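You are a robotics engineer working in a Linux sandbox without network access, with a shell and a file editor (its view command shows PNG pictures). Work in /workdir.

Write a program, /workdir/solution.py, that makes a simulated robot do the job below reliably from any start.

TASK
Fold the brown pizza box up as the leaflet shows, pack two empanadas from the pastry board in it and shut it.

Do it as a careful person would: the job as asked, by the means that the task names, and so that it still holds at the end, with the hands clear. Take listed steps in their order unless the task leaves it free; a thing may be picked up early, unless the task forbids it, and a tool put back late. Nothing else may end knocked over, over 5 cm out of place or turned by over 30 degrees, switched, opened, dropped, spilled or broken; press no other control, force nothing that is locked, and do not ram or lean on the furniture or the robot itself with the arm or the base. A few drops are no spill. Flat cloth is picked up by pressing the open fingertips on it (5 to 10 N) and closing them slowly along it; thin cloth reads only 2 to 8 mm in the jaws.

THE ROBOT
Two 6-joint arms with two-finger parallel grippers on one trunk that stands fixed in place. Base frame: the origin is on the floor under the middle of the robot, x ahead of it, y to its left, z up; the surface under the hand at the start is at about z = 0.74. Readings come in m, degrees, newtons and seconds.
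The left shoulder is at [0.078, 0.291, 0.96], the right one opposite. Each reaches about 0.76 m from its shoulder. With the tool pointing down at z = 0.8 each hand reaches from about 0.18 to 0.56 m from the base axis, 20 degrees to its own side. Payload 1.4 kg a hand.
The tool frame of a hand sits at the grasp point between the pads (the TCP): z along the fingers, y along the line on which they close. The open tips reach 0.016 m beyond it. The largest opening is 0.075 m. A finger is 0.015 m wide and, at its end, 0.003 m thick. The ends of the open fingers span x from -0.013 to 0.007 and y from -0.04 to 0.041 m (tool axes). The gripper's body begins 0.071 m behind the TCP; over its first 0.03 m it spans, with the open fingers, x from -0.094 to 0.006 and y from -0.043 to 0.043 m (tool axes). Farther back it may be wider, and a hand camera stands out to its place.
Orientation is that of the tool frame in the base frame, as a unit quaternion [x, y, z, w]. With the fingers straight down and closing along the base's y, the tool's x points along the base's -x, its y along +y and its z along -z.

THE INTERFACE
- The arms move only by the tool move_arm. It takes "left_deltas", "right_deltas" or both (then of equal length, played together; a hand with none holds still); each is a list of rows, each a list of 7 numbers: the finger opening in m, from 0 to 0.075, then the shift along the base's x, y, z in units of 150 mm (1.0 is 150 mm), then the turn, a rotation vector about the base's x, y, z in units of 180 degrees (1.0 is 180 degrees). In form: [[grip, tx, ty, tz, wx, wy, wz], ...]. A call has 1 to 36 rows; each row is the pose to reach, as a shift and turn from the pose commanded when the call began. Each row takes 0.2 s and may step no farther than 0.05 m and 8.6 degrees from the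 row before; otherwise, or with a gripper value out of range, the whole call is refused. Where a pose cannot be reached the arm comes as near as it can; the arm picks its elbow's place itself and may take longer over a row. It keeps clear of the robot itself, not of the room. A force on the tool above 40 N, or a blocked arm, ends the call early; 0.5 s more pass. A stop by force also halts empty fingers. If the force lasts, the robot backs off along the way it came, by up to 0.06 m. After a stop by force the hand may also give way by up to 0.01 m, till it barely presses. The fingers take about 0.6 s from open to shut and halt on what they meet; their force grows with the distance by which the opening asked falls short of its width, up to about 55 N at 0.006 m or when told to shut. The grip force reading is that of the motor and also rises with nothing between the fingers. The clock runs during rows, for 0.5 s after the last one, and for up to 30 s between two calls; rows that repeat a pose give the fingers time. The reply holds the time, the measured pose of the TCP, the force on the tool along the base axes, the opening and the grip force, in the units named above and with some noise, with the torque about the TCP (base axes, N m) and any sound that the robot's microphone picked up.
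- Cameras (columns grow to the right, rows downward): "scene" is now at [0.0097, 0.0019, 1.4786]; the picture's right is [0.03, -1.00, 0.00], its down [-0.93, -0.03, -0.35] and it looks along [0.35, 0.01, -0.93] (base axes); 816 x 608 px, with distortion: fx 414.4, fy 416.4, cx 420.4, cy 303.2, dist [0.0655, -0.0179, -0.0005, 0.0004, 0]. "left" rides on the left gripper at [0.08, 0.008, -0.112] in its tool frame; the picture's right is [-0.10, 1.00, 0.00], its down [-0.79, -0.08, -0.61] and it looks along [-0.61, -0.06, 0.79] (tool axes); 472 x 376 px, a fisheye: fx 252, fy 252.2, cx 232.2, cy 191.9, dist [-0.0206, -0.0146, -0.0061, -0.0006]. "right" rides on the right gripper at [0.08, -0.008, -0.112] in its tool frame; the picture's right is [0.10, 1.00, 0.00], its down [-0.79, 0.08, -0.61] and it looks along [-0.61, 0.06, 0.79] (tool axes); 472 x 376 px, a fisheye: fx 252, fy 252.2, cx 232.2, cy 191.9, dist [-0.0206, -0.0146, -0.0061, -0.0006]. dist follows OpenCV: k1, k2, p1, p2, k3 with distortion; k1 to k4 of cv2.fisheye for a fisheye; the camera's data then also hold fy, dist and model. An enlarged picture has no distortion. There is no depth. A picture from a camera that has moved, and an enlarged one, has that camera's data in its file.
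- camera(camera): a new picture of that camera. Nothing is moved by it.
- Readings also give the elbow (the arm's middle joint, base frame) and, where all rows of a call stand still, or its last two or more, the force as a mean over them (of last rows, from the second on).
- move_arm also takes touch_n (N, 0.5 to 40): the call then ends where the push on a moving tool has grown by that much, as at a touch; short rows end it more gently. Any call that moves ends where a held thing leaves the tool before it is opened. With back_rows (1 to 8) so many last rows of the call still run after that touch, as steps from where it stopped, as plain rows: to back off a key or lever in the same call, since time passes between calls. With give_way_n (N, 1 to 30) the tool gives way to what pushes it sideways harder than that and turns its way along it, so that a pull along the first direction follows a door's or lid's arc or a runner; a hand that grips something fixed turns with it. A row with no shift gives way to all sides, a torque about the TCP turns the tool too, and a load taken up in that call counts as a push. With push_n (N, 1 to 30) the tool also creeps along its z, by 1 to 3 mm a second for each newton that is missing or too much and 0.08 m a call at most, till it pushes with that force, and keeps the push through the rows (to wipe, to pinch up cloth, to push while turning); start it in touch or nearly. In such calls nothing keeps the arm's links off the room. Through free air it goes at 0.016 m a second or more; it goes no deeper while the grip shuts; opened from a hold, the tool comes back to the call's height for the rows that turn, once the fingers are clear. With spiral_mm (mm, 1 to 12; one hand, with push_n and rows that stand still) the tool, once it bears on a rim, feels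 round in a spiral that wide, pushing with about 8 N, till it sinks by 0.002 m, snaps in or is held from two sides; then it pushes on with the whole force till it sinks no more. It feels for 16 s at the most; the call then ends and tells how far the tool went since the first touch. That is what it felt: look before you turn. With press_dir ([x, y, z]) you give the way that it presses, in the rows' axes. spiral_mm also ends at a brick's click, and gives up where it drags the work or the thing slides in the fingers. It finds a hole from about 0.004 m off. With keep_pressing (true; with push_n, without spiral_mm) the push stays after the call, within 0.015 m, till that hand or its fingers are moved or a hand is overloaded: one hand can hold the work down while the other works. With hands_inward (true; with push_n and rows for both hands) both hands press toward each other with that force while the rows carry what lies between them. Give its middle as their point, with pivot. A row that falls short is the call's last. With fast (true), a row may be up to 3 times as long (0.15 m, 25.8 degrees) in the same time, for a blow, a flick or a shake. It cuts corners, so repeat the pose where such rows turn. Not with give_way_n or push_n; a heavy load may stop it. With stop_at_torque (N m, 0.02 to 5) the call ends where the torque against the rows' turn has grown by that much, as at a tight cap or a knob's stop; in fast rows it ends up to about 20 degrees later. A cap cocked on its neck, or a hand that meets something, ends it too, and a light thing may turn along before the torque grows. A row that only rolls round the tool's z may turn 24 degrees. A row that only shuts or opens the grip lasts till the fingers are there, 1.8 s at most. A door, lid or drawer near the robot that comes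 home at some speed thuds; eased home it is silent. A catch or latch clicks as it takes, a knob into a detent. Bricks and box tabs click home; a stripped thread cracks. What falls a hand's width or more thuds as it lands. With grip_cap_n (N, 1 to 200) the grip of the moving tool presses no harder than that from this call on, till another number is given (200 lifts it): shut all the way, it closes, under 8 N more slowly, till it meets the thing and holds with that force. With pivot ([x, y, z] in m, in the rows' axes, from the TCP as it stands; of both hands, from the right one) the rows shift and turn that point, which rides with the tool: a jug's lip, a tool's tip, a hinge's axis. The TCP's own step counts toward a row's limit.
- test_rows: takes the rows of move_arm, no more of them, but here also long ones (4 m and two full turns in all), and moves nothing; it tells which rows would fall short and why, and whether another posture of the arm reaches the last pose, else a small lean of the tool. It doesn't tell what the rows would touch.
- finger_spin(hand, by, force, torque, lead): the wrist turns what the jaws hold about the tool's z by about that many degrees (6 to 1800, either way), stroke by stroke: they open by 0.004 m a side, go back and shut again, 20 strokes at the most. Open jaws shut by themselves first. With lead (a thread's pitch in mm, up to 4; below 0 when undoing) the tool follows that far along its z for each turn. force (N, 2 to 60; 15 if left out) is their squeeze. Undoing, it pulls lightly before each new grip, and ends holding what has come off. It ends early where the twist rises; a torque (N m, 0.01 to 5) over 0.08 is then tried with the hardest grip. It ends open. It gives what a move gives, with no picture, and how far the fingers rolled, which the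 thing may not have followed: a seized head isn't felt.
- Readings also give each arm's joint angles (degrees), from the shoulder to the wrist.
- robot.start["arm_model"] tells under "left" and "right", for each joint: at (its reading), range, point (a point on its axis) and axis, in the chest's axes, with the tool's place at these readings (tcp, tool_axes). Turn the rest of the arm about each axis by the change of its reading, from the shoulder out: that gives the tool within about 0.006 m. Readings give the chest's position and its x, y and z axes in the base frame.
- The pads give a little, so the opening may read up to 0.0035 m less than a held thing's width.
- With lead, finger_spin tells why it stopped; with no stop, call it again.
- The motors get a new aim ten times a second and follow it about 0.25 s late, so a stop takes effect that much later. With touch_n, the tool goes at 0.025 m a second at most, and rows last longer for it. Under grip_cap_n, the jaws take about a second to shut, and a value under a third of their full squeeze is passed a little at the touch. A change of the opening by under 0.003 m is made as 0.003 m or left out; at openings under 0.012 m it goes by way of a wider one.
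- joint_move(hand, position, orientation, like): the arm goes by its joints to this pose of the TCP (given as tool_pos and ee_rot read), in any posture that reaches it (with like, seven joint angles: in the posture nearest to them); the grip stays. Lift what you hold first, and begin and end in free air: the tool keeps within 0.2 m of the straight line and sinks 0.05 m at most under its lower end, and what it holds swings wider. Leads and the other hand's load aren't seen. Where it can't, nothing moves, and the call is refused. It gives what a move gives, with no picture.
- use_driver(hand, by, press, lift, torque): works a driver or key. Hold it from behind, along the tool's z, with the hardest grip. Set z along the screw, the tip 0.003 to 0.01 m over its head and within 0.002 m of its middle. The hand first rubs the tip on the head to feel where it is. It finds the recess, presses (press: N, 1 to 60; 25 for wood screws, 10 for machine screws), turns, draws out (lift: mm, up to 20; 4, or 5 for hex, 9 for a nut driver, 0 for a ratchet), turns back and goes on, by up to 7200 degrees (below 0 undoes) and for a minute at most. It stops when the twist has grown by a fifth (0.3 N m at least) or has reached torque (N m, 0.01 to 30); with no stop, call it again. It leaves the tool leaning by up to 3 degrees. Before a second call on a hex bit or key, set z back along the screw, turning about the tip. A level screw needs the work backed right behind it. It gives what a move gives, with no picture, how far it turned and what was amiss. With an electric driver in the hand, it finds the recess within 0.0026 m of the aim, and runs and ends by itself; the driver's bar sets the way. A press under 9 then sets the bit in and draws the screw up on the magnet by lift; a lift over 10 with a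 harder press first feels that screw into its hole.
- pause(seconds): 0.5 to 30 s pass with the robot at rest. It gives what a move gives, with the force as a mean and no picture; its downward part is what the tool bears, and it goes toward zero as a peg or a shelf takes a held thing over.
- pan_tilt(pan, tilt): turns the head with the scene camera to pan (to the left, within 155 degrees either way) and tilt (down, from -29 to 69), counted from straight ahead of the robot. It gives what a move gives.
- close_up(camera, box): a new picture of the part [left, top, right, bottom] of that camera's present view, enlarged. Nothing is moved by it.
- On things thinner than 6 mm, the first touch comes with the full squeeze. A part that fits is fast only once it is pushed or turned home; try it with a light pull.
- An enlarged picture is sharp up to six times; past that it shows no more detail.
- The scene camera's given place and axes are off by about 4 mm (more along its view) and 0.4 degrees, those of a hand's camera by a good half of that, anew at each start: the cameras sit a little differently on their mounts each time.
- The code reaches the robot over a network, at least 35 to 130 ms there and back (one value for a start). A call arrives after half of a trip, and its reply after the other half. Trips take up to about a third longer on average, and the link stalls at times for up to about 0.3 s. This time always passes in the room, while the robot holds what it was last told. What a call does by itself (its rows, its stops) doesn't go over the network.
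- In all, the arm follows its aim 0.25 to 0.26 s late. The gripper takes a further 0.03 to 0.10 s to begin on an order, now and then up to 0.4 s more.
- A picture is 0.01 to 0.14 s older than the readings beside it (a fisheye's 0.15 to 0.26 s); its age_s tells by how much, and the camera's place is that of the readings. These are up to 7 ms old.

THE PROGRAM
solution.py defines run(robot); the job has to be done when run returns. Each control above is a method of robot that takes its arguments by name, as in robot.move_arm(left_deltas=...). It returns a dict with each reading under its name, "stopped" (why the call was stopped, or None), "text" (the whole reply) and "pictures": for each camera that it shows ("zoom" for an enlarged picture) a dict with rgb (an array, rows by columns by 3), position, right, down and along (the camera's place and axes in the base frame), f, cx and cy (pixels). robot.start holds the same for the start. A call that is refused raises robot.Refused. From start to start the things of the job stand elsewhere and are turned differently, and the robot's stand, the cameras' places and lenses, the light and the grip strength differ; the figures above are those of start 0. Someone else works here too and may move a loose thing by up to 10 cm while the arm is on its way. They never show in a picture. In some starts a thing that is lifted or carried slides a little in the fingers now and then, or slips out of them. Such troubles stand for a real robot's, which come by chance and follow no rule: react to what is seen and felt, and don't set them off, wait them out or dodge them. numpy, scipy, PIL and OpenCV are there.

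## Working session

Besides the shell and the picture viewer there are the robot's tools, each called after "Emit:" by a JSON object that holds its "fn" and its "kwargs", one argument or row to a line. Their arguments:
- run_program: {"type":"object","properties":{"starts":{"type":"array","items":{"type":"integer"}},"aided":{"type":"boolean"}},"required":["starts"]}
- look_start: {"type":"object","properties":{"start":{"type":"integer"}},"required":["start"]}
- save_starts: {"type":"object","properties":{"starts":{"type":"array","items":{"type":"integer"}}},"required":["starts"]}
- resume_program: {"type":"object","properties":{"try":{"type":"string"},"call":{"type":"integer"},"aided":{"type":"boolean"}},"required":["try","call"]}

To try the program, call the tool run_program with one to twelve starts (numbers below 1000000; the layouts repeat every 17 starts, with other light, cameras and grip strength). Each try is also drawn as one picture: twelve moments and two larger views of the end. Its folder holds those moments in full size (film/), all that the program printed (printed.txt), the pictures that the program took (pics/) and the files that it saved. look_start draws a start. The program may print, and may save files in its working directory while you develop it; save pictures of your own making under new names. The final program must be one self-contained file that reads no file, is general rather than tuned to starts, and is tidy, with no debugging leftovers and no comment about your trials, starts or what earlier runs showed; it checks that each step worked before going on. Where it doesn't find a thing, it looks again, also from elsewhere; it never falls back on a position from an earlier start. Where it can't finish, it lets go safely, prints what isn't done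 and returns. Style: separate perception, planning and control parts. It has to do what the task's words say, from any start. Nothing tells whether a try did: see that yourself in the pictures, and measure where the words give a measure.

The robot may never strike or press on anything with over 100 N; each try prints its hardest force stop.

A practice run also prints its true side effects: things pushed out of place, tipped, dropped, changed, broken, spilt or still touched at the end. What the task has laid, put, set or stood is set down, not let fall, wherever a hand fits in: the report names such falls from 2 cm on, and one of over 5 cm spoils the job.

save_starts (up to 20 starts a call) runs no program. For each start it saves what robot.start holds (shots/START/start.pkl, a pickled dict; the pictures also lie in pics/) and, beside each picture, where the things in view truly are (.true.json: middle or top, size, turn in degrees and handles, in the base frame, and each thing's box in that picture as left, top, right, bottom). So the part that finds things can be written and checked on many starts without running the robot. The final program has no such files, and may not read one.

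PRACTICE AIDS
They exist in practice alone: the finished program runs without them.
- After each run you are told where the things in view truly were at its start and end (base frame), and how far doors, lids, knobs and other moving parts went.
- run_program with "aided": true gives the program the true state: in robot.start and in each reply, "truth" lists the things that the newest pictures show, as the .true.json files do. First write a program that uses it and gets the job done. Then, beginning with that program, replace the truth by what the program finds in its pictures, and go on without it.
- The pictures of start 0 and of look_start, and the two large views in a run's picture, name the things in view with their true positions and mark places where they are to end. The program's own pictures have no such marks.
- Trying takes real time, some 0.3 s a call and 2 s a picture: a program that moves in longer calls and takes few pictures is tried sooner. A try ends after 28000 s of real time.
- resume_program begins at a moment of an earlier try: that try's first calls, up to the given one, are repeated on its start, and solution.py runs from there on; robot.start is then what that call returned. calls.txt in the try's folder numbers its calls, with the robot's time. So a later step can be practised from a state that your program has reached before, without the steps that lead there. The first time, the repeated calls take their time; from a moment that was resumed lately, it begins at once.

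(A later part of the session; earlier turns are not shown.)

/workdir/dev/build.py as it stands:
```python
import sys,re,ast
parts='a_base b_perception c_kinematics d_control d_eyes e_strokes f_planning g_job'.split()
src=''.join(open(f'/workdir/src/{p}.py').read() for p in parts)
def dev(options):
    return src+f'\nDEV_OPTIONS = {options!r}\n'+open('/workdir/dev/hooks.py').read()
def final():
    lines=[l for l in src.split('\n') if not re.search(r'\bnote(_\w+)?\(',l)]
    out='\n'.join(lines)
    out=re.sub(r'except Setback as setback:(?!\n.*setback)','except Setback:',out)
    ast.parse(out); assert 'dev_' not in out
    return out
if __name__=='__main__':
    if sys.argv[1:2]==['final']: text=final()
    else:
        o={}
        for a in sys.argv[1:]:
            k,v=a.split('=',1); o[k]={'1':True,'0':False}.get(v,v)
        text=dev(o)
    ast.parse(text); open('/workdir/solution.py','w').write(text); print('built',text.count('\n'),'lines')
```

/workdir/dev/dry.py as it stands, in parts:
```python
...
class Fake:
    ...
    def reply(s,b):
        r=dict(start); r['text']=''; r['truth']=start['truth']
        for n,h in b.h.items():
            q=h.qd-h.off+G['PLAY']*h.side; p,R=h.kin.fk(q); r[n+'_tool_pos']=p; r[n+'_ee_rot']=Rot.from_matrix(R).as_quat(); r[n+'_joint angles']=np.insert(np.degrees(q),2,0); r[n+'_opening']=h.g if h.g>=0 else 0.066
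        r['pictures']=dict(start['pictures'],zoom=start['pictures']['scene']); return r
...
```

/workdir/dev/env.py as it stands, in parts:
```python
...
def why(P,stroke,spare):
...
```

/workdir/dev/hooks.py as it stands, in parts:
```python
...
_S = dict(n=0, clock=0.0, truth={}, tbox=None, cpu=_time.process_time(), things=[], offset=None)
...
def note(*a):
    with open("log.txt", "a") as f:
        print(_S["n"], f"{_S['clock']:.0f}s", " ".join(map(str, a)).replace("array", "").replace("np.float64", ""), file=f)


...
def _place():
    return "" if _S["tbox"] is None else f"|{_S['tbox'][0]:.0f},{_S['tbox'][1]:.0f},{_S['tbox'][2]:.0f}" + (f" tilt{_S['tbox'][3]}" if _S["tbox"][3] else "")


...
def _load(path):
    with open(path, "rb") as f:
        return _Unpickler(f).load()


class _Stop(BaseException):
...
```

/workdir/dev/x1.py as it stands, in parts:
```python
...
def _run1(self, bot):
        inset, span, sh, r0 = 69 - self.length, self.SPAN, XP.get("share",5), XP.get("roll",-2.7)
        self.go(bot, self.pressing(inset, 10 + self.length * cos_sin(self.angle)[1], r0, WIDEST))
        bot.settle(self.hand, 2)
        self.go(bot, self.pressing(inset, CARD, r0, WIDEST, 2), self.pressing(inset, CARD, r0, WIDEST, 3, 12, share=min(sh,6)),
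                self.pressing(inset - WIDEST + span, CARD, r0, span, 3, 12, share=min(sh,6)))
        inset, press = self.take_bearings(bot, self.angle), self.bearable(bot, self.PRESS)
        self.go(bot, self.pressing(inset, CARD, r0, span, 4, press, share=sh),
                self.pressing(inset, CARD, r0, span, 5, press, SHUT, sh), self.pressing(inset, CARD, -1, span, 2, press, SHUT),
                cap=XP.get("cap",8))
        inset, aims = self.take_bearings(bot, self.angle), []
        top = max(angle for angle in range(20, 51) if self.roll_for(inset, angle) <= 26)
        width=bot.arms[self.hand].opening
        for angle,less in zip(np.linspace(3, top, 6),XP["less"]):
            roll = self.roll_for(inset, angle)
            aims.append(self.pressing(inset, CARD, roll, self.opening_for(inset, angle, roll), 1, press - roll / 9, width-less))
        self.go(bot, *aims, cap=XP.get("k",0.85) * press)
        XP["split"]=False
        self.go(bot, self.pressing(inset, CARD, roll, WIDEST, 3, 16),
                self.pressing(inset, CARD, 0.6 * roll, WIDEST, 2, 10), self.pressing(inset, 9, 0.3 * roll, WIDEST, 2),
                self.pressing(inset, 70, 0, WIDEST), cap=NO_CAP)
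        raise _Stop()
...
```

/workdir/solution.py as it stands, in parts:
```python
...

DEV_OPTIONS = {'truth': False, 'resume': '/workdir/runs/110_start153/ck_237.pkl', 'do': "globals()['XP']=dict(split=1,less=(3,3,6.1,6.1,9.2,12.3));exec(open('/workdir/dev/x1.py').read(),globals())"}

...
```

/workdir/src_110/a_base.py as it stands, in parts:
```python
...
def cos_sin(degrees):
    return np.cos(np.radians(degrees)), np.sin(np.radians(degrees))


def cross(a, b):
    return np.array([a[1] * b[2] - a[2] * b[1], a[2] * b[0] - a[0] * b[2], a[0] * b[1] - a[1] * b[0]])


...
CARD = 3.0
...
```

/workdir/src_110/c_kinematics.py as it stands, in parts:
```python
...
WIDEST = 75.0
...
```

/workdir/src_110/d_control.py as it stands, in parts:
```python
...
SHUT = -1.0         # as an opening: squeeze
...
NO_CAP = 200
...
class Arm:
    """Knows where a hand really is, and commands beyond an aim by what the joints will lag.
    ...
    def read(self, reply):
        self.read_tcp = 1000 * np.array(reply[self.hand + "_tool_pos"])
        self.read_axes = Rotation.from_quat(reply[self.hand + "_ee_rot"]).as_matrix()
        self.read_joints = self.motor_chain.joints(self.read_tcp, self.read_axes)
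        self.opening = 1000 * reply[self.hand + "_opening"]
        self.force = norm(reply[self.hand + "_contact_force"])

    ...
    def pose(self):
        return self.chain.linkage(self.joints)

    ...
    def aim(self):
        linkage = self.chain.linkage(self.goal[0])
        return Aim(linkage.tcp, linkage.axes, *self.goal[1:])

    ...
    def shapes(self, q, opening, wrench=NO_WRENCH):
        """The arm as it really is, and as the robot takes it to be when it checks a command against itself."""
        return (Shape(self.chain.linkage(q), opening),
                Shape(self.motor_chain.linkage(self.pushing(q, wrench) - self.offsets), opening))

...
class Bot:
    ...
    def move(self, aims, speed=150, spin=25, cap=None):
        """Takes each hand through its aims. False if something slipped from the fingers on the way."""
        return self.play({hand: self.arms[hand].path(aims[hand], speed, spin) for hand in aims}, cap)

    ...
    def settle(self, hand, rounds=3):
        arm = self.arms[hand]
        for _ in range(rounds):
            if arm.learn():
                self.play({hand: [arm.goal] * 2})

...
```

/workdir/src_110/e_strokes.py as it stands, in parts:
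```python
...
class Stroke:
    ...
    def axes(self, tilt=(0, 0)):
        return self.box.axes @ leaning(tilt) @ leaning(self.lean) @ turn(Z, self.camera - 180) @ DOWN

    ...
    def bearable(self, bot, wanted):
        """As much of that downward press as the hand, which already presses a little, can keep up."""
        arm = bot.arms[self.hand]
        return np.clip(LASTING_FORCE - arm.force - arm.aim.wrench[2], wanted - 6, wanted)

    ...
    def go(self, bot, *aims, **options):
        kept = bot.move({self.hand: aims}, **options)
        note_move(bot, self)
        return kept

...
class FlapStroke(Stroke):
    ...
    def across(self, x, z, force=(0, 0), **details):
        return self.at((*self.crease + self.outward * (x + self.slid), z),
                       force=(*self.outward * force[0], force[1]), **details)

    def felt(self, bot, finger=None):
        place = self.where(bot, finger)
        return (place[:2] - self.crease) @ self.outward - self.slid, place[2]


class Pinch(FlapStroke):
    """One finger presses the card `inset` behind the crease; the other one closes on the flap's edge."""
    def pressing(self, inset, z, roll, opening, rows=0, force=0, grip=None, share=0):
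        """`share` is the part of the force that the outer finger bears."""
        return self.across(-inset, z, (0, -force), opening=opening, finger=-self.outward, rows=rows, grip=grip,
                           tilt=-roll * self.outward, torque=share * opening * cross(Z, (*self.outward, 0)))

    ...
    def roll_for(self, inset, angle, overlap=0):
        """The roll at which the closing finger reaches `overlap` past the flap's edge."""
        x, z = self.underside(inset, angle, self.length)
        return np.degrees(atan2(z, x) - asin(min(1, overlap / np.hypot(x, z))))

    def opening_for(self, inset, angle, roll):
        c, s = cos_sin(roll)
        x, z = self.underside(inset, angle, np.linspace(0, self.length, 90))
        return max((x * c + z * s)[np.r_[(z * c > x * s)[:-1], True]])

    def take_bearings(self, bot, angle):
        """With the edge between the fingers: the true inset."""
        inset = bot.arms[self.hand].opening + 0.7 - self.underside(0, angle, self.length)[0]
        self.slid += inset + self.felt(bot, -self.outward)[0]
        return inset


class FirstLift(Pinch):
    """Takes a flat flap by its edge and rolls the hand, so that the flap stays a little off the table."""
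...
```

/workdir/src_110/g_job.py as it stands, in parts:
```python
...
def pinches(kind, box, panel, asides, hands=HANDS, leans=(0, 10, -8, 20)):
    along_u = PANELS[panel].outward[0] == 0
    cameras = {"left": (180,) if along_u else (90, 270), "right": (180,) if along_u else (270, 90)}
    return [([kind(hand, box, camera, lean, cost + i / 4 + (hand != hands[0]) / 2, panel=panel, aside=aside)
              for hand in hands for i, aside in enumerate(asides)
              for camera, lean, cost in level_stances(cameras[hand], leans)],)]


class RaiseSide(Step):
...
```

```bash
cd /workdir && cat > dev/fl3.py <<'E'
import glob,re,sys,collections
KEY={'far side':'FS','near side':'NS','far wing':'FW','near wing':'NW','flap':'FL','tabs':'IW'}
T=collections.defaultdict(list)
for pat in sys.argv[1:]:
  for f in sorted(glob.glob(f'/workdir/runs/{pat}/log.txt')):
    L=open(f).read().splitlines()
    for i,l in enumerate(L):
        if ' STEP ' in l: step=l.split('STEP ')[1].split(' box')[0]; sl=l
        if 'strokes (FirstLift' in l:
            m=re.search(r'FirstLift\((\w+), (\d+), \[(.*?)\]',l); lean=max((float(x) for x in m[3].split()),key=abs)*(1 if m[2]=='90' else -1)+0
            name=[k for k in KEY if k in step][0]; ks=['IW','WT','W'] if name=='tabs' else [KEY[name]]
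            ang={k:0 for k in ks}
            def upd(t):
                for k in ks:
                    a=re.search(r'\b'+k+r'=(-?\d+)',t)
                    if a: ang[k]=int(a[1])
            upd(sl.split('TRUE')[1]); a0=sum(ang.values()); n=0; bad=False
            for k in L[i+1:]:
                if ' STEP ' in k or 'LOOK' in k: break
                if 'FirstLift' in k: upd(k); n+=1
                bad|='SETBACK' in k
            T[KEY[name],m[1],m[2],lean].append(('x' if bad else str(sum(ang.values())))+("'" if a0>3 else ''))
for k in sorted(T): print(*k,':',' '.join(T[k]))
E
python3 dev/fl3.py '098*' '100*' '101*' '103*' '105*' '110*'; sed -n 1,191p src/f_planning.py
```

```text
FL left 180 -8.0 : 20' 30' 16
FL left 180 0.0 : 20 18 18 16 12 28' 19 18 14 19 19 19 16 19 18 19 2 18 19 7 16' 20 18 19 19 19 16 17 16 18 17 19 19 31' 18 14 28' 18 19 18 18 18 18 20 13 28' 19 14 24' 12 22' 19 20 18 18 19 19 17 17 12 20' 18
FL left 180 10.0 : 17
FS left 270 -8.0 : 9'
FS left 270 0.0 : 2 8' 5' 9 14 5' 15 8' 9' x' 4
FS left 90 -8.0 : 11' 9' 13'
FS left 90 0.0 : 6 16' 10 13 14 7 16' 7 11' 6 6 18' 4 14 6 14' 12 8 7 16' 6 6 4 5 16' 6 9 5 18' 8 2 7 8 6 6' 5 17' 6 10' 7 17' 6 19' 5 6 4 7 7 19' 15 x 6 8 5 x 8 6 13' 5 18' 8 5 6'
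FS left 90 10.0 : 13 7 16 x 10 7 14 13 4 12 20'
FS left 90 20.0 : 22' 12 7'
FW left 270 -8.0 : 9 22'
FW left 270 0.0 : 24' 13' 16' 18' 19' 3 9 19' 18 2 4
FW left 90 -8.0 : 3 4 3 6
FW left 90 0.0 : 19 7 11 22' 19 20 17 18 6 17' 12 22' 10 26' 4 11 4 16 15 10 19' 12 3 11 22' 14 23' 10 18 19 8 16' 18 19 12 26' 11 13' 14 6 21' 10 18 17 11 20' 10 18' 14 16 20 19 18 10 16' 8 18' 14 24' 17 18' 3 18 11 28' 17 18 3 18 5 17' 2 18
FW left 90 10.0 : 12' 18' 23'
IW left 180 -8.0 : 14 5 1
IW left 180 0.0 : 1 1 3 4 3 2 1 2 16 3 2 0 1 3 0 2 2 1 3 3 2 2 3 19 5' 2 1 0
IW left 180 10.0 : 1 13 20 5 2 2 19 4 1 0 2 3 2 0 18 1
IW left 180 20.0 : 7' x' 8' 2
IW right 180 -8.0 : 5
IW right 180 0.0 : x 4 14' 3 21
IW right 180 10.0 : 1 3 7 10' 21 2 6 20 x 1 8 4 9' x x 6 6 8 12'
IW right 180 20.0 : 13 8' 6 9' 5 10' 7 9' 4 8' 7 5 5 11' 5 6 5 3 7 6 7 8 5 8 6 5
IW right 180 27.0 : 7 x 18 6
NS left 90 -8.0 : 15 14 12 x 14 14 2 2
NS left 90 0.0 : 15 15 13 12 14 14 24' 14 14 14 13 13 14 14 13 14 14 12 14 14 14 15 15 13 14 x' 13 14 14 12 12 14 13 12 14 14 14 13 12 13 15 14 21' 14 14 13 14 14 13 13 13 13 14
NS right 270 0.0 : 8 8 14' x'
NS right 270 20.0 : 10
NW left 270 -8.0 : 18 20
NW left 90 -8.0 : 16 0 2 20 19
NW left 90 0.0 : 21 16 22 21 20 20 21 20 21 21 21 20 17 21 13 21 21 21 20 20 11 28' 20 21 19 20 20 21 15 20 20 20 20 21 21 20 20 21 21 21 21 4 25' 21 20 20 20 20 20 16 20 6 27'


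# ---------------------------------------------------------------------------------------
# Planning: how to hold the hands, how to get them there, and where the box has to lie
# ---------------------------------------------------------------------------------------

def stances(cameras, leans_u, leans_v):
    """All (camera, lean, cost); the first value of each list is the best one."""
    return [(camera, (u, v), abs(camera - cameras[0]) / 60 + np.hypot(u - leans_u[0], v - leans_v[0]) / 20)
            for camera in cameras for u in leans_u for v in leans_v if np.hypot(u, v) <= 46]


def level_stances(cameras, leans):
    """Stances that keep both fingertips at one height: they lean toward the camera's side, or away."""
    return [(camera, lean * np.array(cos_sin(camera)), 0.3 * i + abs(lean - leans[0]) / 15)
            for i, camera in enumerate(cameras) for lean in leans]


def holders(hand, box, spots, force):
    sign = 1 if hand == "left" else -1
    cameras = (135, 90, 180, 240) if hand == "left" else (230, 120, 180, 270, 320)
    return [Hold(hand, box, camera, lean, cost + 0.3 * i, spot=spot, force=force) for i, spot in enumerate(spots)
            for camera, lean, cost in stances(cameras, (0, -20, 15), (10 * sign, 25 * sign))]


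class Planner:
    """`spare` is 1 for wider margins: when planning ahead, for a box that may end up a little off, or when wary."""

    IDEAL = np.array([385, 90, 8])
    PLACES = np.array(list(itertools.product(range(250, 500, 15), range(-30, 241, 30), range(-25, 56, 10))))
    PARK = {"left": (260, 450, 980), "right": (260, -450, 980)}

    def __init__(self, arms):
        self.arms, self.surroundings = arms, None
        self.wary = False       # whether the last plan turned out to be too tight

    def shapes(self, stroke, spare):
        """The arm at each of the stroke's keys, as it will be and as it is commanded; None if one won't do."""
        arm, keys = self.arms[stroke.hand], stroke.keys()
        aims, postures = [stroke.hover(), *keys] if type(stroke).hover is not Stroke.hover else keys, []
        for aim in aims:
            q = arm.chain.joints(aim.tcp, aim.axes)
            postures.append(q)
            if not (arm.allows(q, 4 + 2 * spare) and arm.allows(arm.pushing(q, aim.wrench), 2 + 2 * spare)):
                return None
        shapes = []
        for aim, q in zip(aims, postures):
            shape, asked = both = arm.shapes(q, aim.opening, aim.wrench)
            if (min(shape.trunk_gap + 8, asked.trunk_gap) < 8 * spare
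                    or not self.surroundings.clear_of(shape.hand, 8 + 6 * spare, stroke.at_food)
                    or not self.surroundings.on_table(shape.hand, 5 * spare)
                    or (aim.box or stroke.box).distance(shape.above_tips, stroke.touches) < stroke.clearance):
                return None
            shapes.append(both)
        return shapes[-len(keys):]

    def choose(self, teams, spare=0):
        """The cheapest strokes, one for each role of a team, that reach and keep clear of everything."""
        spare = max(spare, self.wary)
        shapes = lru_cache(None)(lambda stroke: self.shapes(stroke, spare))
        teams = [team for team in teams if all(any(map(shapes, role)) for role in team)]
        choices = sorted((strokes for team in teams for strokes in itertools.product(*team)),
                         key=lambda strokes: sum(stroke.cost for stroke in strokes))
        best, widest = None, 10 + 4 * spare
        for strokes in itertools.islice((strokes for strokes in choices if all(map(shapes, strokes))), 400):
            if len(strokes) == 1:
                return strokes
            first, second = map(shapes, strokes)
            gap = np.inf
            for a, b in reversed(list(itertools.zip_longest(first, second, fillvalue=second[-1]))):
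                gap = min(gap, *(p.gap(q) for p, q in zip(a, b)))
                if gap < widest:
                    break
            if gap >= 18:
                return strokes
            if gap > widest:
                best, widest = strokes, gap
        return best

    def route(self, hand, aim, box):
        """Goals that take a hand, which is already clear of the box, to an aim."""
        arm, still = self.arms[hand], self.arms[other(hand)]
        still = still.shapes(*still.goal)
        start, end = arm.goal[0], arm.chain.joints(aim.tcp, aim.axes)
        if not arm.allows(end, 1.5):
            raise NoWay(f"the {hand} hand cannot reach")

        def moved(q, up=0, swing=0, back=0):
            linkage = arm.chain.linkage(q + swing * np.radians(25 if hand == "left" else -25) * np.eye(6)[0])
            return np.clip(arm.chain.joints(linkage.tcp + up * Z - back * X, linkage.axes),
                           *(arm.chain.limits + [0.1, -0.1]).T + arm.offsets)

        def room(q):
            shape, asked = arm.shapes(q, max(aim.opening, arm.opening))
            return np.array([min(shape.gap(still[0]), asked.gap(still[1])) - 20, box.distance(shape.hand) - 15,
                             min(shape.trunk_gap + 8, asked.trunk_gap),
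                             shape.hand[:, 2].min() - box.origin[2] - 55,
                             -9 * sum(not self.surroundings.clear_of(shape.hand, margin)
                                      for margin in (8, 4) if self.surroundings)])

        middle, needed, best = (start + end) / 2, np.minimum(np.minimum(room(start), room(end)), 0), (-np.inf, None)
        for vias in ([], [moved(middle, 70)], [moved(end, 60)], [moved(start, 80), moved(end, 80)], [moved(end, 0, 1)],
                     [moved(start, 0, 1), moved(end, 0, 1)], [moved(start, 80, 1), moved(end, 80, 1)],
                     [moved(start, 30, back=70)], [moved(end, 30, back=70)],
                     [moved(start, 80, back=90), moved(end, 80)], [moved(start, 80), moved(end, 80, back=90)],
                     [moved(start, 150), moved(end, 150)], [moved(start, 150, 1), moved(end, 150)]):
            path = []
            for a, b in zip([start, *vias], [*vias, end]):
                length = norm(arm.chain.linkage(b).tcp - arm.chain.linkage(a).tcp)
                rows = 1 + int(max(length / 36, np.abs(b - a).max() / 0.11))
                path += [a + t * (b - a) for t in (easing(rows) if b is end else np.arange(1, rows + 1) / rows)]
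            best = max(best, (min((room(q) - needed).min() for q in path), path), key=lambda pair: pair[0])
            if best[0] > -3:
                break
        note("route", hand, round(best[0]), len(best[1])) if best[0] <= -3 else None
        if best[0] < -10:
            raise NoWay(f"no free way for the {hand} hand")
        return [(q, aim.opening, NO_WRENCH) for q in best[1]]

    def lies_free(self, box, margin, overhang):
        """Whether the box's floor is on the known table, and all of the box clear of other things."""
        corners = box.corners()
        rim = np.vstack([np.linspace(c, np.roll(c, 1, 0), 8).reshape(-1, 3) for c in corners.values()])
        return (self.surroundings.on_table(corners["floor"], margin - overhang)
                and self.surroundings.clear_of(rim, margin))

    def way(self, box, goal):
        """The strokes that move the box to the goal."""
        (x, y, yaw), (goal_x, goal_y, goal_yaw) = box.place, goal.place
        for via in ([], [box.placed(goal_x, goal_y, yaw)], [box.placed(x, y, goal_yaw)], [box.placed(x, goal_y, yaw)]):
            way = [box, *via, goal]
            if all(self.lies_free(box.placed(*a.place + t * (b.place - a.place)), 0, overhang=25)
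                   for a, b in zip(way, way[1:]) for t in (0.25, 0.5, 0.75, 1)):
                strokes = self.choose(self.movers(box, way[1:]))
                if strokes:
                    return strokes
        return None

    def movers(self, box, way):
        """A wall that stands is a handle; else two hands press on panels that lie flat."""
        tows = []
        if box.angles["inner wall"] > 80:
            tows += [Tow("right", box, *stance, way=way, spot=(0, FrontWall.MIDDLE), touches=FrontWall.touches)
                     for stance in level_stances((180,), (10, 0, 22, 32))]
        for side, sign in SIDES.items():
            sag = 90 - box.angles[side + " side"]
            if sag < 22:
                tows += [Tow(hand, box, camera, lean + (sign * sag, 0), cost + 1, way=way,
                             spot=(sign * (HALF_U + 0.4 * sag), 0), touches=(side + " side",))
                         for hand, cameras in zip(HANDS, ((90, 270), (270, 90)))
                         for camera, lean, cost in level_stances(cameras, (0, 12, 25, -10))]
        teams = [(tows,)]
        for i, spots in enumerate([(170, -145), (170, -98), (98, -98), (160, -30), (35, -98), (200, 20)]):
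            if (spots[0] < HALF_V or box.angles["back wall"] < 6) and (spots[1] > -HALF_V or box.angles["front wall"] < 6):
                teams.append([[Drag(hand, box, camera, lean, cost + 3 + i / 3, way=way, spot=(0, v), partner=(0, partner),
                                    shoulder=self.arms[hand].chain.base)
                               for camera, lean, cost in stances(180 - sign * np.array([90, 45, 0]), (0, 15),
                                                                 sign * np.array([15, 30]))]
                              for hand, sign, v, partner in zip(HANDS, (1, -1), spots, spots[::-1])])
        return teams

    def relocation(self, box, needs):
        """The strokes that bring the box to where the longest run of the coming needs can be met.

        A need is a function that gives the teams for a box, and the creases' angles at that time.
        """
        weights = np.array([1, 0.7, 2.5])
        costs = (np.linalg.norm((self.PLACES - self.IDEAL) * weights, axis=1)
                 + 0.4 * np.linalg.norm((self.PLACES - box.place) * weights, axis=1))
        for spare, overhang, shortest in ((1, 0, 10), (0, 25, 10), (0, 25, 0)):
            best, most, patience = None, 0, 120
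            for place in self.PLACES[np.argsort(costs)]:
                goal = box.placed(*place)

                def met(index):
                    teams, angles = needs[index]
                    state = goal.folded(angles)
                    return self.lies_free(state, 8 + 6 * spare, overhang) and self.choose(teams(state), spare)

                if box.way_to(goal) < shortest or not self.lies_free(goal, 8, overhang):
                    continue
                strokes = all(map(met, range(most, -1, -1))) and self.way(box, goal)
                if strokes:
                    best, most = strokes, next((i for i in range(most + 1, len(needs)) if not met(i)), len(needs))
                patience -= bool(best)
                if most == len(needs) or not patience:
                    break
            if best:
                note("relocation", best, best[0].way[-1].place, "spare", spare, "serves", most, "of", len(needs))
                return best
        return None
```

```bash
cd /workdir && python3 - <<'E'
s=open('dev/x1.py').read()
s=s.replace("""            aims.append(self.pressing(inset, CARD, roll, self.opening_for(inset, angle, roll), 1, press - roll / 9, width-less))
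""","""            aims.append(self.pressing(inset, CARD, roll, self.opening_for(inset, angle, roll), 1, press - roll / 9, width-less if less else SHUT, inward=XP.get("inward",0)))
""")
s=s.replace("self.pressing(inset, CARD, -1, span, 2, press, SHUT),",'self.pressing(inset, CARD, -1, span, 2, press, SHUT, inward=XP.get("inward",0)),')
s+='''
def _pressing(self, inset, z, roll, opening, rows=0, force=0, grip=None, share=0, inward=0):
        return self.across(-inset, z, (-inward, -force), opening=opening, finger=-self.outward, rows=rows, grip=grip,
                           tilt=-roll * self.outward, torque=share * opening * cross(Z, (*self.outward, 0)))
Pinch.pressing=_pressing
'''
open('dev/x1.py','w').write(s)
E
python3 dev/build.py truth=0 resume=/workdir/runs/110_start153/ck_237.pkl "do=globals()['XP']=dict(split=1,inward=6,k=0.7,less=(0,)*6);exec(open('/workdir/dev/x1.py').read(),globals())"
```

```text
built 3036 lines
```

Emit:
{"fn": "resume_program", "kwargs": {
  "try": "110_start153",
  "call": 237,
  "aided": true
}}

```text
start 153: the program ran to its end; ended at 359 s after 38 calls; force stops 0; side effects: none; picture: runs/114_start153/film.png
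truly, at the start (base frame, m): brown pizza box middle [0.261, 0.141, 0.741], turned -39.0 degrees; empanada middle [0.296, -0.126, 0.769], turned -121.0 degrees; brown pizza box inside top [0.262, 0.142, 0.743], turned -39.0 degrees; empanada middle [0.372, -0.18, 0.769], turned -133.0 degrees; new sieve middle [0.31, -0.41, 0.786], turned -90.0 degrees; ring nut middle [0.21, -0.44, 0.75], turned 180.0 degrees; brown pizza box back wall middle [0.323, 0.217, 0.741], turned to -0.0 degrees (shut 90.0, open 0.0); brown pizza box right side middle [0.342, 0.076, 0.741], turned to 0.0 degrees (shut 90.0, open 0.0); brown pizza box right back ear middle [0.403, 0.152, 0.741], turned to 0.0 degrees (shut 90.0, open 0.0); brown pizza box left side middle [0.181, 0.205, 0.741], turned to 0.0 degrees (shut 90.0, open 0.0); brown pizza box left back ear middle [0.242, 0.281, 0.741], turned to 0.0 degrees (shut 90.0, open 0.0); brown pizza box front wall middle [0.2, 0.064, 0.741], turned to -0.0 degrees (shut 90.0, open 0.0); rusty sieve middle [0.42, -0.33, 0.786], turned -90.0 degrees; brown pizza box lid middle [0.381, 0.29, 0.741], turned to 0.0 degrees (shut 90.0, open 0.0); scrap tray middle [0.31, -0.75, 0.755], turned -90.0 degrees; brown pizza box wall top middle [0.184, 0.045, 0.741], turned to 0.0 degrees (shut 90.0, open 0.0)
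truly, at the end (base frame, m): brown pizza box middle [0.355, 0.201, 0.742], turned 13.0 degrees; empanada middle [0.296, -0.126, 0.769], turned -121.0 degrees; brown pizza box inside top [0.354, 0.202, 0.743], turned 13.0 degrees; empanada middle [0.372, -0.18, 0.769], turned -133.0 degrees; brown pizza box left side middle [0.254, 0.177, 0.742], turned to 0.0 degrees (shut 90.0, open 0.0); brown pizza box left front ear middle [0.277, 0.08, 0.742], turned to 0.1 degrees (shut 90.0, open 0.0); brown pizza box left back ear middle [0.232, 0.273, 0.742], turned to 0.1 degrees (shut 90.0, open 0.0); brown pizza box front wall middle [0.377, 0.105, 0.742], turned to 0.0 degrees (shut 90.0, open 0.0); brown pizza box back wall middle [0.332, 0.296, 0.742], turned to 0.0 degrees (shut 90.0, open 0.0); brown pizza box wall top middle [0.382, 0.081, 0.742], turned to 0.3 degrees (shut 90.0, open 0.0); brown pizza box inner wall middle [0.388, 0.057, 0.742], turned to 0.4 degrees (shut 90.0, open 0.0); brown pizza box right side middle [0.436, 0.219, 0.763], turned to 85.8 degrees (shut 90.0, open 0.0); new sieve middle [0.31, -0.41, 0.786], turned -90.0 degrees; brown pizza box left lid wing middle [0.22, 0.369, 0.742], turned to 0.1 degrees (shut 90.0, open 0.0); brown pizza box right front ear middle [0.466, 0.125, 0.762], turned to -18.8 degrees (shut 90.0, open 0.0); brown pizza box right back ear middle [0.421, 0.315, 0.762], turned to -18.8 degrees (shut 90.0, open 0.0)
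truly, parts that move: brown pizza box back wall turns from 90 (shut) to 0 (open) degrees: -0 at the start, -0 to -0 on the way, 0 at the end; brown pizza box right side turns from 90 (shut) to 0 (open) degrees: 0 at the start, 0 to 86 on the way, 85.8 at the end; brown pizza box right back ear turns from 90 (shut) to 0 (open) degrees: 0 at the start, -18.8 to 0 on the way, -18.8 at the end; brown pizza box left side turns from 90 (shut) to 0 (open) degrees: 0 at the start, 0 to 8.4 on the way, 0 at the end; brown pizza box left back ear turns from 90 (shut) to 0 (open) degrees: 0 at the start, 0 to 0.1 on the way, 0.1 at the end; brown pizza box front wall turns from 90 (shut) to 0 (open) degrees: -0 at the start, -0 to 0.1 on the way, 0 at the end; brown pizza box lid turns from 90 (shut) to 0 (open) degrees: 0 at the start, 0 to 0 on the way, -0 at the end; brown pizza box wall top turns from 90 (shut) to 0 (open) degrees: 0 at the start, 0 to 0.3 on the way, 0.3 at the end
```

```bash
cd /workdir && cut -c1-200 runs/114_start153/log.txt | tail -12
```

```text
257 346s   X in [-20.1   3.3] out [42.4  0.7] roll -2.3 cmd -27 F [-2.5  0.7 31.4] T 0.64 o62.6 g 6.8 s [ 1  1 -1  1  0 -1] ang 0.1 |355,202,13
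259 347s hard [31.246439797199297]
260 348s   X in [-20.7   3.3] out [41.5  1.8] roll -1.3 cmd -27 F [-9.4  0.9 29.6] T 0.78 o62.2 g 6.2 s [ 1  1 -1  1 -1 -1] ang 1.7 |355,202,13
262 350s   X in [-19.9   3.3] out [42.3  1.9] roll -1.3 cmd -27 F [-10.1   0.4  29.3] T 0.88 o62.2 g 15.2 s [ 1  1 -1  1 -1 -1] ang 1.7 |355,202,13
264 351s hard [31.535535511546335]
265 352s   X in [-20.2   3.3] out [41.6  7.4] roll 3.7 cmd -26 F [-10.9   0.9  29.2] T 0.91 o61.9 g 16.0 s [ 1  1 -1  1 -1 -1] ang 8.4 |355,202,13
267 354s   X in [-19.9   3.4] out [18.6  8.6] roll 7.5 cmd -26 F [-7.4  0.8 27.3] T 0.40 o38.8 g 0.0 s [ 1  1 -1  1 -1 -1] ang 0.0 |355,201,13
269 354s   X in [-19.4   3.6] out [0.6 7.4] roll 10.7 cmd -25 F [-6.5  2.2 26.2] T 0.14 o20.4 g 0.1 s [ 1  1 -1  1 -1 -1] ang 0.0 |355,201,13
271 355s   X in [-19.1   3.5] out [-17.2   4.1] roll 14.1 cmd -25 F [-4.5  3.2 23.9] T -0.08 o2.0 g 0.0 s [ 1  1 -1  1 -1 -1] ang 0.0 |354,201,13
273 356s   X in [-19.1   3.4] out [-19.1   3.4] roll 19.4 cmd -24 F [-6.8  4.  23.6] T -0.16 o0.0 g 42.6 s [ 1  1 -1  1 -1 -1] ang 0.0 |354,201,13
275 359s   X in [-20.6  68.3] out [54.5 68.5] roll 0.1 cmd 0 F [ 3.1 -1.5 -3.1] T -0.03 o75.1 g 0.0 s [-1 -1 -1  1  1  1] ang 0.0 |355,201,13
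275 359s STOPPED
```

```bash
cd /workdir && cat dev/env.py | head -70; cat > /tmp/q1.py <<'E'
exec(open('/workdir/dev/env.py').read())
job,S=_load('/workdir/runs/110_start153/ck_237.pkl')
for s in pinches(FirstLift, job.box, "near side", (0,20,-20,-40), leans=(0,10,-8,20,28))[0][0]:
    w=why(job.planner,s) if 'why' in globals() else None
    print(s, s.crease, round(s.cost,2), w)
E
python3 /tmp/q1.py 2>&1 | tail -82 | cut -c1-110 | awk 'NR<=82' | grep -v "reach\b.*-[0-9][0-9]" | head -60
```

```text
import sys,os,pickle,json,time,numpy as np
sys.path.insert(0,'/workdir/dev'); import build
os.makedirs('/tmp/env',exist_ok=True); os.chdir('/tmp/env')
exec(compile(build.dev(dict(views=False)),'solution.py','exec'))
def start_of(st): return pickle.load(open(f'/workdir/shots/{st}/start.pkl','rb'))
class Free:
    def clear_of(s,*a): return True
    def on_table(s,*a): return True
def all_needs():
    needs,angles=[],{}
    for step in make_steps():
        needs+=[(step.what[:26]+f' {i}',step.teams,{**angles,**stage}) for i,stage in enumerate(step.stages)]
        angles={**angles,**step.result}
    return needs
def why(P,stroke,spare):
    arm,keys=P.arms[stroke.hand],stroke.keys(); out=[]
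    aims=[stroke.hover(),*keys] if type(stroke).hover is not Stroke.hover else keys
    for i,aim in enumerate(aims):
        q=arm.chain.joints(aim.tcp,aim.axes); qp=arm.pushing(q,aim.wrench)
        for tag,qq,m in (('q',q,4+2*spare),('qp',qp,2+2*spare)):
            room=np.degrees(np.minimum(qq-arm.chain.limits[:,0],arm.chain.limits[:,1]-qq))
            if room.min()<m: out.append(f'k{i}:{tag}j{room.argmin()}={room.min():.0f}')
        sh=Shape(arm.chain.linkage(q),aim.opening); sp=Shape(arm.chain.linkage(qp),aim.opening)
        if min(sh.trunk_gap,sp.trunk_gap)<8*spare: out.append(f'k{i}:shelf={min(sh.trunk_gap,sp.trunk_gap):.0f}')
        if not P.surroundings.clear_of(sh.hand,8+6*spare,stroke.at_food): out.append(f'k{i}:things')
        if not P.surroundings.on_table(sh.hand,5*spare): out.append(f'k{i}:offtable')
        b=aim.box or stroke.box
        if b.distance(sh.above_tips,stroke.touches)<0.8:
            out.append(f'k{i}:card '+','.join(f'{n}={b.distance(sh.above_tips,[m for m in PANELS if m!=n]):.1f}' for n in PANELS if n not in stroke.touches and b.distance(sh.above_tips,[m for m in PANELS if m!=n])<0.8))
    return out
def explain(P,teams,spare,n=3):
    for team in teams:
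        ok=[]
        for role in team:
            role=sorted(role,key=lambda s:s.cost); good=[s for s in role if P.shapes(s,spare)]; ok.append(good)
            print('    role',type(role[0]).__name__,role[0].hand,len(good),'of',len(role))
            if not good:
                for s in role[:n]: print('       ',s,why(P,s,spare))
        if len(ok)==2 and all(ok):
            res=[]
            for a in ok[0][:8]:
                for b in ok[1][:8]:
                    f,s=P.shapes(a,spare),P.shapes(b,spare)
                    g=[round(min(p.gap(q) for p,q in zip(x,y))) for x,y in itertools.zip_longest(f,s,fillvalue=s[-1])]; res.append((min(g),g,a,b))
            print('       best gap',max(res,key=lambda r:r[0]))
import glob
from PIL import Image, ImageDraw
def load_view(path):
    d=_load(path); v=d['view']; run=os.path.dirname(os.path.dirname(path))
    calls=[int(l.split()[0]) for l in open(run+'/calls.txt') if 'camera' in l or 'close_up' in l]
    fs=sorted((f for f in glob.glob(f"{run}/pics/*.png") if '/000_' not in f),key=lambda f:int(os.path.basename(f).split('_')[0]))
    v.rgb=np.array(Image.open(fs[calls.index(d['n'])]).convert('RGB')) if v.rgb is None else cv2.imdecode(v.rgb,1)
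    bits,shape=v.hidden; v.hidden=np.unpackbits(bits)[:shape[0]*shape[1]].reshape(shape); return d
def views(pattern,tag=''):
    for p in sorted(glob.glob(f'/workdir/runs/{pattern}/views/*.pkl')):
        d=_load(p)
        if d['tag'].startswith(tag): d=load_view(p); d['path']=p; d['name']=p.split('/')[3][4:]+':'+str(d['n']); yield d
def bright(rgb):
    a=rgb.astype(float); g=min(2.5,max(1,235/np.percentile(a,99))); return (255*np.clip(a*g/255,0,1)**0.85).astype('u1')
def overlay(view,box,colour=(0,255,0),img=None,k=1):
    if img is None:
        img=bright(view.rgb); img[view.hidden>0]=img[view.hidden>0]*0.7+(0,0,60); img=cv2.resize(img,None,fx=k,fy=k,interpolation=cv2.INTER_CUBIC)
    for c in box.corners().values():
        rim=np.vstack([np.linspace(a,b,5) for a,b in zip(c,np.roll(c,-1,0))])
        cv2.polylines(img,[np.round(((view.project(rim)+.5)*k-.5)*8).astype(np.int32)],True,colour,1,cv2.LINE_AA,shift=3)
    return img
def sheet(imgs,cols,W,path='/workdir/pics/s.png'):
    H=int(W*imgs[0][1].shape[0]/imgs[0][1].shape[1]); S=Image.new('RGB',(W*cols,H*((len(imgs)+cols-1)//cols)))
    for i,(name,im) in enumerate(imgs):
        im=Image.fromarray(np.ascontiguousarray(im)); k=min(W/im.width,H/im.height); im=im.resize((int(im.width*k),int(im.height*k)),Image.LANCZOS)
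Traceback (most recent call last):
  File "/tmp/q1.py", line 4, in <module>
    w=why(job.planner,s) if 'why' in globals() else None
      ~~~^^^^^^^^^^^^^^^
TypeError: why() missing 1 required positional argument: 'spare'
```

```bash
cd /workdir && cat > /tmp/q1.py <<'E'
exec(open('/workdir/dev/env.py').read())
job,S=_load('/workdir/runs/110_start153/ck_237.pkl')
for s in pinches(FirstLift, job.box, "near side", (0,-20,-45), leans=(0,10,-8,20,28))[0][0]:
    ok=job.planner.shapes(s,0)
    if ok or s.crease[1]==-45: print(s, s.crease[1], round(s.cost,2), 'OK' if ok else why(job.planner,s,0)[:3])
E
python3 /tmp/q1.py 2>&1 | cut -c1-130
```

```text
FirstLift(left, 90, [-0. -8.]) 0.0 0.53 OK
FirstLift(left, 90, [-0. -8.]) -20.0 0.78 OK
FirstLift(left, 90, [0. 0.]) -45.0 0.5 []
FirstLift(left, 90, [ 0. 10.]) -45.0 1.17 ['k1:shelf=-6']
FirstLift(left, 90, [-0. -8.]) -45.0 1.03 OK
FirstLift(left, 90, [ 0. 20.]) -45.0 1.83 ['k1:shelf=-26']
FirstLift(left, 90, [ 0. 28.]) -45.0 2.37 ['k1:shelf=-41']
FirstLift(left, 270, [-0. -0.]) -45.0 0.8 ['k0:qj5=-17', 'k0:qpj5=-17', 'k1:qj5=-21']
FirstLift(left, 270, [ -0. -10.]) -45.0 1.47 ['k0:qj5=-23', 'k0:qpj5=-23', 'k1:qj5=-27']
FirstLift(left, 270, [0. 8.]) -45.0 1.33 ['k0:qj5=-13', 'k0:qpj5=-13', 'k1:qj5=-16']
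FirstLift(left, 270, [ -0. -20.]) -45.0 2.13 ['k0:qj5=-29', 'k0:qpj5=-29', 'k1:qj5=-33']
FirstLift(left, 270, [ -0. -28.]) -45.0 2.67 ['k0:qj5=-33', 'k0:qpj5=-33', 'k1:qj5=-38']
FirstLift(right, 270, [-0. -0.]) -45.0 1.0 ['k0:qj2=-8', 'k0:qpj2=-8', 'k2:qj3=-10']
FirstLift(right, 270, [ -0. -10.]) -45.0 1.67 ['k2:qj2=-8', 'k2:qpj2=-4']
FirstLift(right, 270, [0. 8.]) -45.0 1.53 ['k0:qj2=-8', 'k0:qpj2=-8', 'k1:qj2=-8']
FirstLift(right, 270, [ -0. -20.]) -45.0 2.33 ['k2:qj2=-8', 'k2:qpj2=-4']
FirstLift(right, 270, [ -0. -28.]) -45.0 2.87 OK
FirstLift(right, 90, [0. 0.]) -45.0 1.3 ['k0:qj5=-16', 'k0:qpj5=-16', 'k1:qj5=-17']
FirstLift(right, 90, [ 0. 10.]) -45.0 1.97 ['k0:qj5=-19', 'k0:qpj5=-19', 'k1:qj5=-21']
FirstLift(right, 90, [-0. -8.]) -45.0 1.83 ['k0:qj5=-14', 'k0:qpj5=-14', 'k1:qj5=-15']
FirstLift(right, 90, [ 0. 20.]) -45.0 2.63 ['k0:qj5=-23', 'k0:qpj5=-23', 'k1:qj5=-25']
FirstLift(right, 90, [ 0. 28.]) -45.0 3.17 ['k0:qj5=-26', 'k0:qpj5=-26', 'k1:qj5=-29']
```

```bash
cd /workdir && cat > dev/x1.py <<'E'
_read=Arm.read
def _r(self, reply):
    _read(self, reply); self.fv=np.array(reply[self.hand+"_contact_force"]); self.tv=np.array(reply[self.hand+"_wrist_torque"]); self.gf=reply[self.hand+"_grip_force"]
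Arm.read=_r
def _go(self, bot, *aims, **o):
        bot.move({self.hand: aims}, **o)
        arm=bot.arms[self.hand]; z=arm.pose.axes[:,2]@self.box.axes
        if arm.aim.wrench[2]<-15: note("  X in", np.array(self.felt(bot,-self.outward)), "out", np.array(self.felt(bot,self.outward)), "roll %.1f"%np.degrees(np.arcsin(z[:2]@self.outward)), "cmd %.0f"%arm.aim.wrench[2], "F", (arm.fv@self.box.axes).round(), "o%.1f"%arm.opening, "g", arm.gf, "s", arm.sense.round().astype(int), "ang", _S.get("fresh",{}).get(self.panel), _place())
FirstLift.go=_go
def _pressing(self, inset, z, roll, opening, rows=0, force=0, grip=None, share=0, inward=0):
        return self.across(-inset, z, (-inward, -force), opening=opening, finger=-self.outward, rows=rows, grip=grip,
                           tilt=-roll * self.outward, torque=share * opening * cross(Z, (*self.outward, 0)))
Pinch.pressing=_pressing
def _run1(self, bot):
        XP=XPS.pop(0); note("XP",XP)
        if "lean" in XP: self.lean=np.array(XP["lean"],float); self.crease[1]=XP.get("v",self.crease[1])
        inset, span, sh, r0, inw = 69 - self.length, self.SPAN, XP.get("share",5), XP.get("roll",-2.7), XP.get("inward",0)
        self.go(bot, self.pressing(inset, 10 + self.length * cos_sin(self.angle)[1], r0, WIDEST))
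        bot.settle(self.hand, 2)
        self.go(bot, self.pressing(inset, CARD, r0, WIDEST, 2), self.pressing(inset, CARD, r0, WIDEST, 3, 12, share=min(sh,6)),
                self.pressing(inset - WIDEST + span, CARD, r0, span, 3, 12, share=min(sh,6)))
        inset, press = self.take_bearings(bot, self.angle), XP.get("press") or self.bearable(bot, self.PRESS)
        self.go(bot, self.pressing(inset, CARD, r0, span, 4, press, share=sh),
                self.pressing(inset, CARD, r0, span, 5, press, SHUT, sh), *([] if XP.get("down") else [self.pressing(inset, CARD, -1, span, 2, press, SHUT, inward=inw)]),
                cap=XP.get("cap",8))
        inset, aims = self.take_bearings(bot, self.angle), []
        top = max(angle for angle in range(20, 51) if self.roll_for(inset, angle) <= 26)
        width=bot.arms[self.hand].opening
        for i,angle in enumerate(np.linspace(3, top, XP.get("rows",6))):
            roll = self.roll_for(inset, angle)
            aims.append(self.pressing(inset, CARD, roll, self.opening_for(inset, angle, roll), 1, press - roll / 9, width-XP["less"][i] if "less" in XP else SHUT, inward=inw))
        self.go(bot, *aims, cap=XP.get("k",0.85) * press)
        self.go(bot, self.pressing(inset, CARD, roll, WIDEST, 3, 16),
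                self.pressing(inset, CARD, 0.6 * roll, WIDEST, 2, 10), self.pressing(inset, 9, 0.3 * roll, WIDEST, 2),
                self.pressing(inset, 70, 0, WIDEST), cap=NO_CAP)
        note("RESULT",self.panel,_S["truth"].get(self.panel))
        if not XPS or (_S["truth"].get(self.panel)>5 and not XP.get("on")): raise _Stop()
FirstLift.run=_run1
RaiseSide.teams=lambda self,box: pinches(FirstLift, box, self.panel, (0, 20, -20))
E
python3 dev/build.py truth=0 resume=/workdir/runs/110_start153/ck_237.pkl "do=globals()['XPS']=[dict(rows=4),dict(inward=6),dict(inward=6,k=1.05,rows=4,down=1),dict(lean=(0,0),v=-50)];exec(open('/workdir/dev/x1.py').read(),globals())"
```

```text
built 3036 lines
```

Emit:
{"fn": "resume_program", "kwargs": {
  "try": "110_start153",
  "call": 237,
  "aided": true
}}

```text
start 153: the program ran to its end; ended at 375 s after 37 calls; force stops 0; side effects: none; picture: runs/115_start153/film.png
truly, at the start (base frame, m): brown pizza box middle [0.261, 0.141, 0.741], turned -39.0 degrees; empanada middle [0.296, -0.126, 0.769], turned -121.0 degrees; brown pizza box inside top [0.262, 0.142, 0.743], turned -39.0 degrees; empanada middle [0.372, -0.18, 0.769], turned -133.0 degrees; new sieve middle [0.31, -0.41, 0.786], turned -90.0 degrees; ring nut middle [0.21, -0.44, 0.75], turned 180.0 degrees; brown pizza box back wall middle [0.323, 0.217, 0.741], turned to -0.0 degrees (shut 90.0, open 0.0); brown pizza box right side middle [0.342, 0.076, 0.741], turned to 0.0 degrees (shut 90.0, open 0.0); brown pizza box right back ear middle [0.403, 0.152, 0.741], turned to 0.0 degrees (shut 90.0, open 0.0); brown pizza box left side middle [0.181, 0.205, 0.741], turned to 0.0 degrees (shut 90.0, open 0.0); brown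 pizza box left back ear middle [0.242, 0.281, 0.741], turned to 0.0 degrees (shut 90.0, open 0.0); brown pizza box front wall middle [0.2, 0.064, 0.741], turned to -0.0 degrees (shut 90.0, open 0.0); rusty sieve middle [0.42, -0.33, 0.786], turned -90.0 degrees; brown pizza box lid middle [0.381, 0.29, 0.741], turned to 0.0 degrees (shut 90.0, open 0.0); scrap tray middle [0.31, -0.75, 0.755], turned -90.0 degrees; brown pizza box wall top middle [0.184, 0.045, 0.741], turned to 0.0 degrees (shut 90.0, open 0.0)
truly, at the end (base frame, m): brown pizza box middle [0.353, 0.2, 0.742], turned 13.0 degrees; empanada middle [0.296, -0.126, 0.769], turned -121.0 degrees; brown pizza box inside top [0.352, 0.202, 0.743], turned 13.0 degrees; empanada middle [0.372, -0.18, 0.769], turned -133.0 degrees; brown pizza box left side middle [0.253, 0.178, 0.747], turned to 14.4 degrees (shut 90.0, open 0.0); brown pizza box left front ear middle [0.275, 0.08, 0.747], turned to 0.0 degrees (shut 90.0, open 0.0); brown pizza box left back ear middle [0.231, 0.273, 0.747], turned to 0.1 degrees (shut 90.0, open 0.0); brown pizza box front wall middle [0.374, 0.105, 0.742], turned to 0.0 degrees (shut 90.0, open 0.0); brown pizza box back wall middle [0.331, 0.296, 0.741], turned to -0.0 degrees (shut 90.0, open 0.0); brown pizza box wall top middle [0.38, 0.08, 0.742], turned to 0.3 degrees (shut 90.0, open 0.0); brown pizza box inner wall middle [0.385, 0.056, 0.742], turned to 0.4 degrees (shut 90.0, open 0.0); brown pizza box right side middle [0.434, 0.219, 0.763], turned to 85.8 degrees (shut 90.0, open 0.0); new sieve middle [0.31, -0.41, 0.786], turned -90.0 degrees; brown pizza box left lid wing middle [0.219, 0.369, 0.742], turned to 0.1 degrees (shut 90.0, open 0.0); brown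 pizza box right front ear middle [0.464, 0.124, 0.762], turned to -18.8 degrees (shut 90.0, open 0.0); brown pizza box right back ear middle [0.42, 0.314, 0.762], turned to -18.8 degrees (shut 90.0, open 0.0)
truly, parts that move: brown pizza box back wall turns from 90 (shut) to 0 (open) degrees: -0 at the start, -0 to -0 on the way, -0 at the end; brown pizza box right side turns from 90 (shut) to 0 (open) degrees: 0 at the start, 0 to 86 on the way, 85.8 at the end; brown pizza box right back ear turns from 90 (shut) to 0 (open) degrees: 0 at the start, -18.8 to 0 on the way, -18.8 at the end; brown pizza box left side turns from 90 (shut) to 0 (open) degrees: 0 at the start, 0 to 36.4 on the way, 14.4 at the end; brown pizza box left back ear turns from 90 (shut) to 0 (open) degrees: 0 at the start, 0 to 0.1 on the way, 0.1 at the end; brown pizza box front wall turns from 90 (shut) to 0 (open) degrees: -0 at the start, -0 to -0 on the way, 0 at the end; brown pizza box lid turns from 90 (shut) to 0 (open) degrees: 0 at the start, 0 to 0 on the way, -0 at the end; brown pizza box wall top turns from 90 (shut) to 0 (open) degrees: 0 at the start, 0 to 0.3 on the way, 0.3 at the end
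```

```bash
cd /workdir && grep -v "GLANCE\|STEP\|LOOK\|hard" runs/115_start153/log.txt | cut -c1-200
```

```text
237 326s strokes (FirstLift(left, 90, [-0. -8.]),)
240 330s XP {'rows': 4}
250 344s   X in [-20.1   3.6] out [42.   2.1] roll -1.4 cmd -27 F [-5. -1. 30.] o62.2 g 9.5 s [ 1  1 -1  1 -1 -1] ang 1.9 |355,202,13
252 345s   X in [-17.9   3.8] out [19.  20.6] roll 24.3 cmd -24 F [-2.  1. 26.] o40.5 g 0.0 s [ 1  1 -1  1 -1 -1] ang 0.0 |355,201,13
254 348s RESULT near side 0.0
257 352s strokes (FirstLift(left, 90, [-0. -8.]),)
260 356s XP {'inward': 6}
270 370s   X in [-20.8   3.5] out [41.1  1. ] roll -2.2 cmd -27 F [-10.   2.  29.] o61.9 g 7.8 s [ 1  1 -1  1 -1 -1] ang 0.2 |352,200,13
272 372s   X in [-9.9  4.6] out [32.8 26.3] roll 26.6 cmd -24 F [-8.  0. 25.] o47.9 g 7.8 s [ 1  1 -1  1 -1 -1] ang 36.4 |352,200,13
274 375s RESULT near side 14.4
274 375s STOPPED
```

```bash
cd /workdir && python3 dev/build.py truth=0 resume=/workdir/runs/110_start153/ck_146.pkl "do=globals()['XPS']=[dict(inward=6,down=1,on=1),dict(inward=6,down=1,on=1),dict(inward=6,down=1,on=1),dict(inward=6,down=1,on=1),dict(inward=6,down=1,on=1),dict(inward=6,down=1,on=1)];exec(open('/workdir/dev/x1.py').read(),globals());job.steps=[job.steps[i] for i in (0,1,9,10,11,8)];[(setattr(s,'tries',1),setattr(s,'needed',False),setattr(s,'result',{})) for s in job.steps]"
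```

```text
built 3036 lines
```

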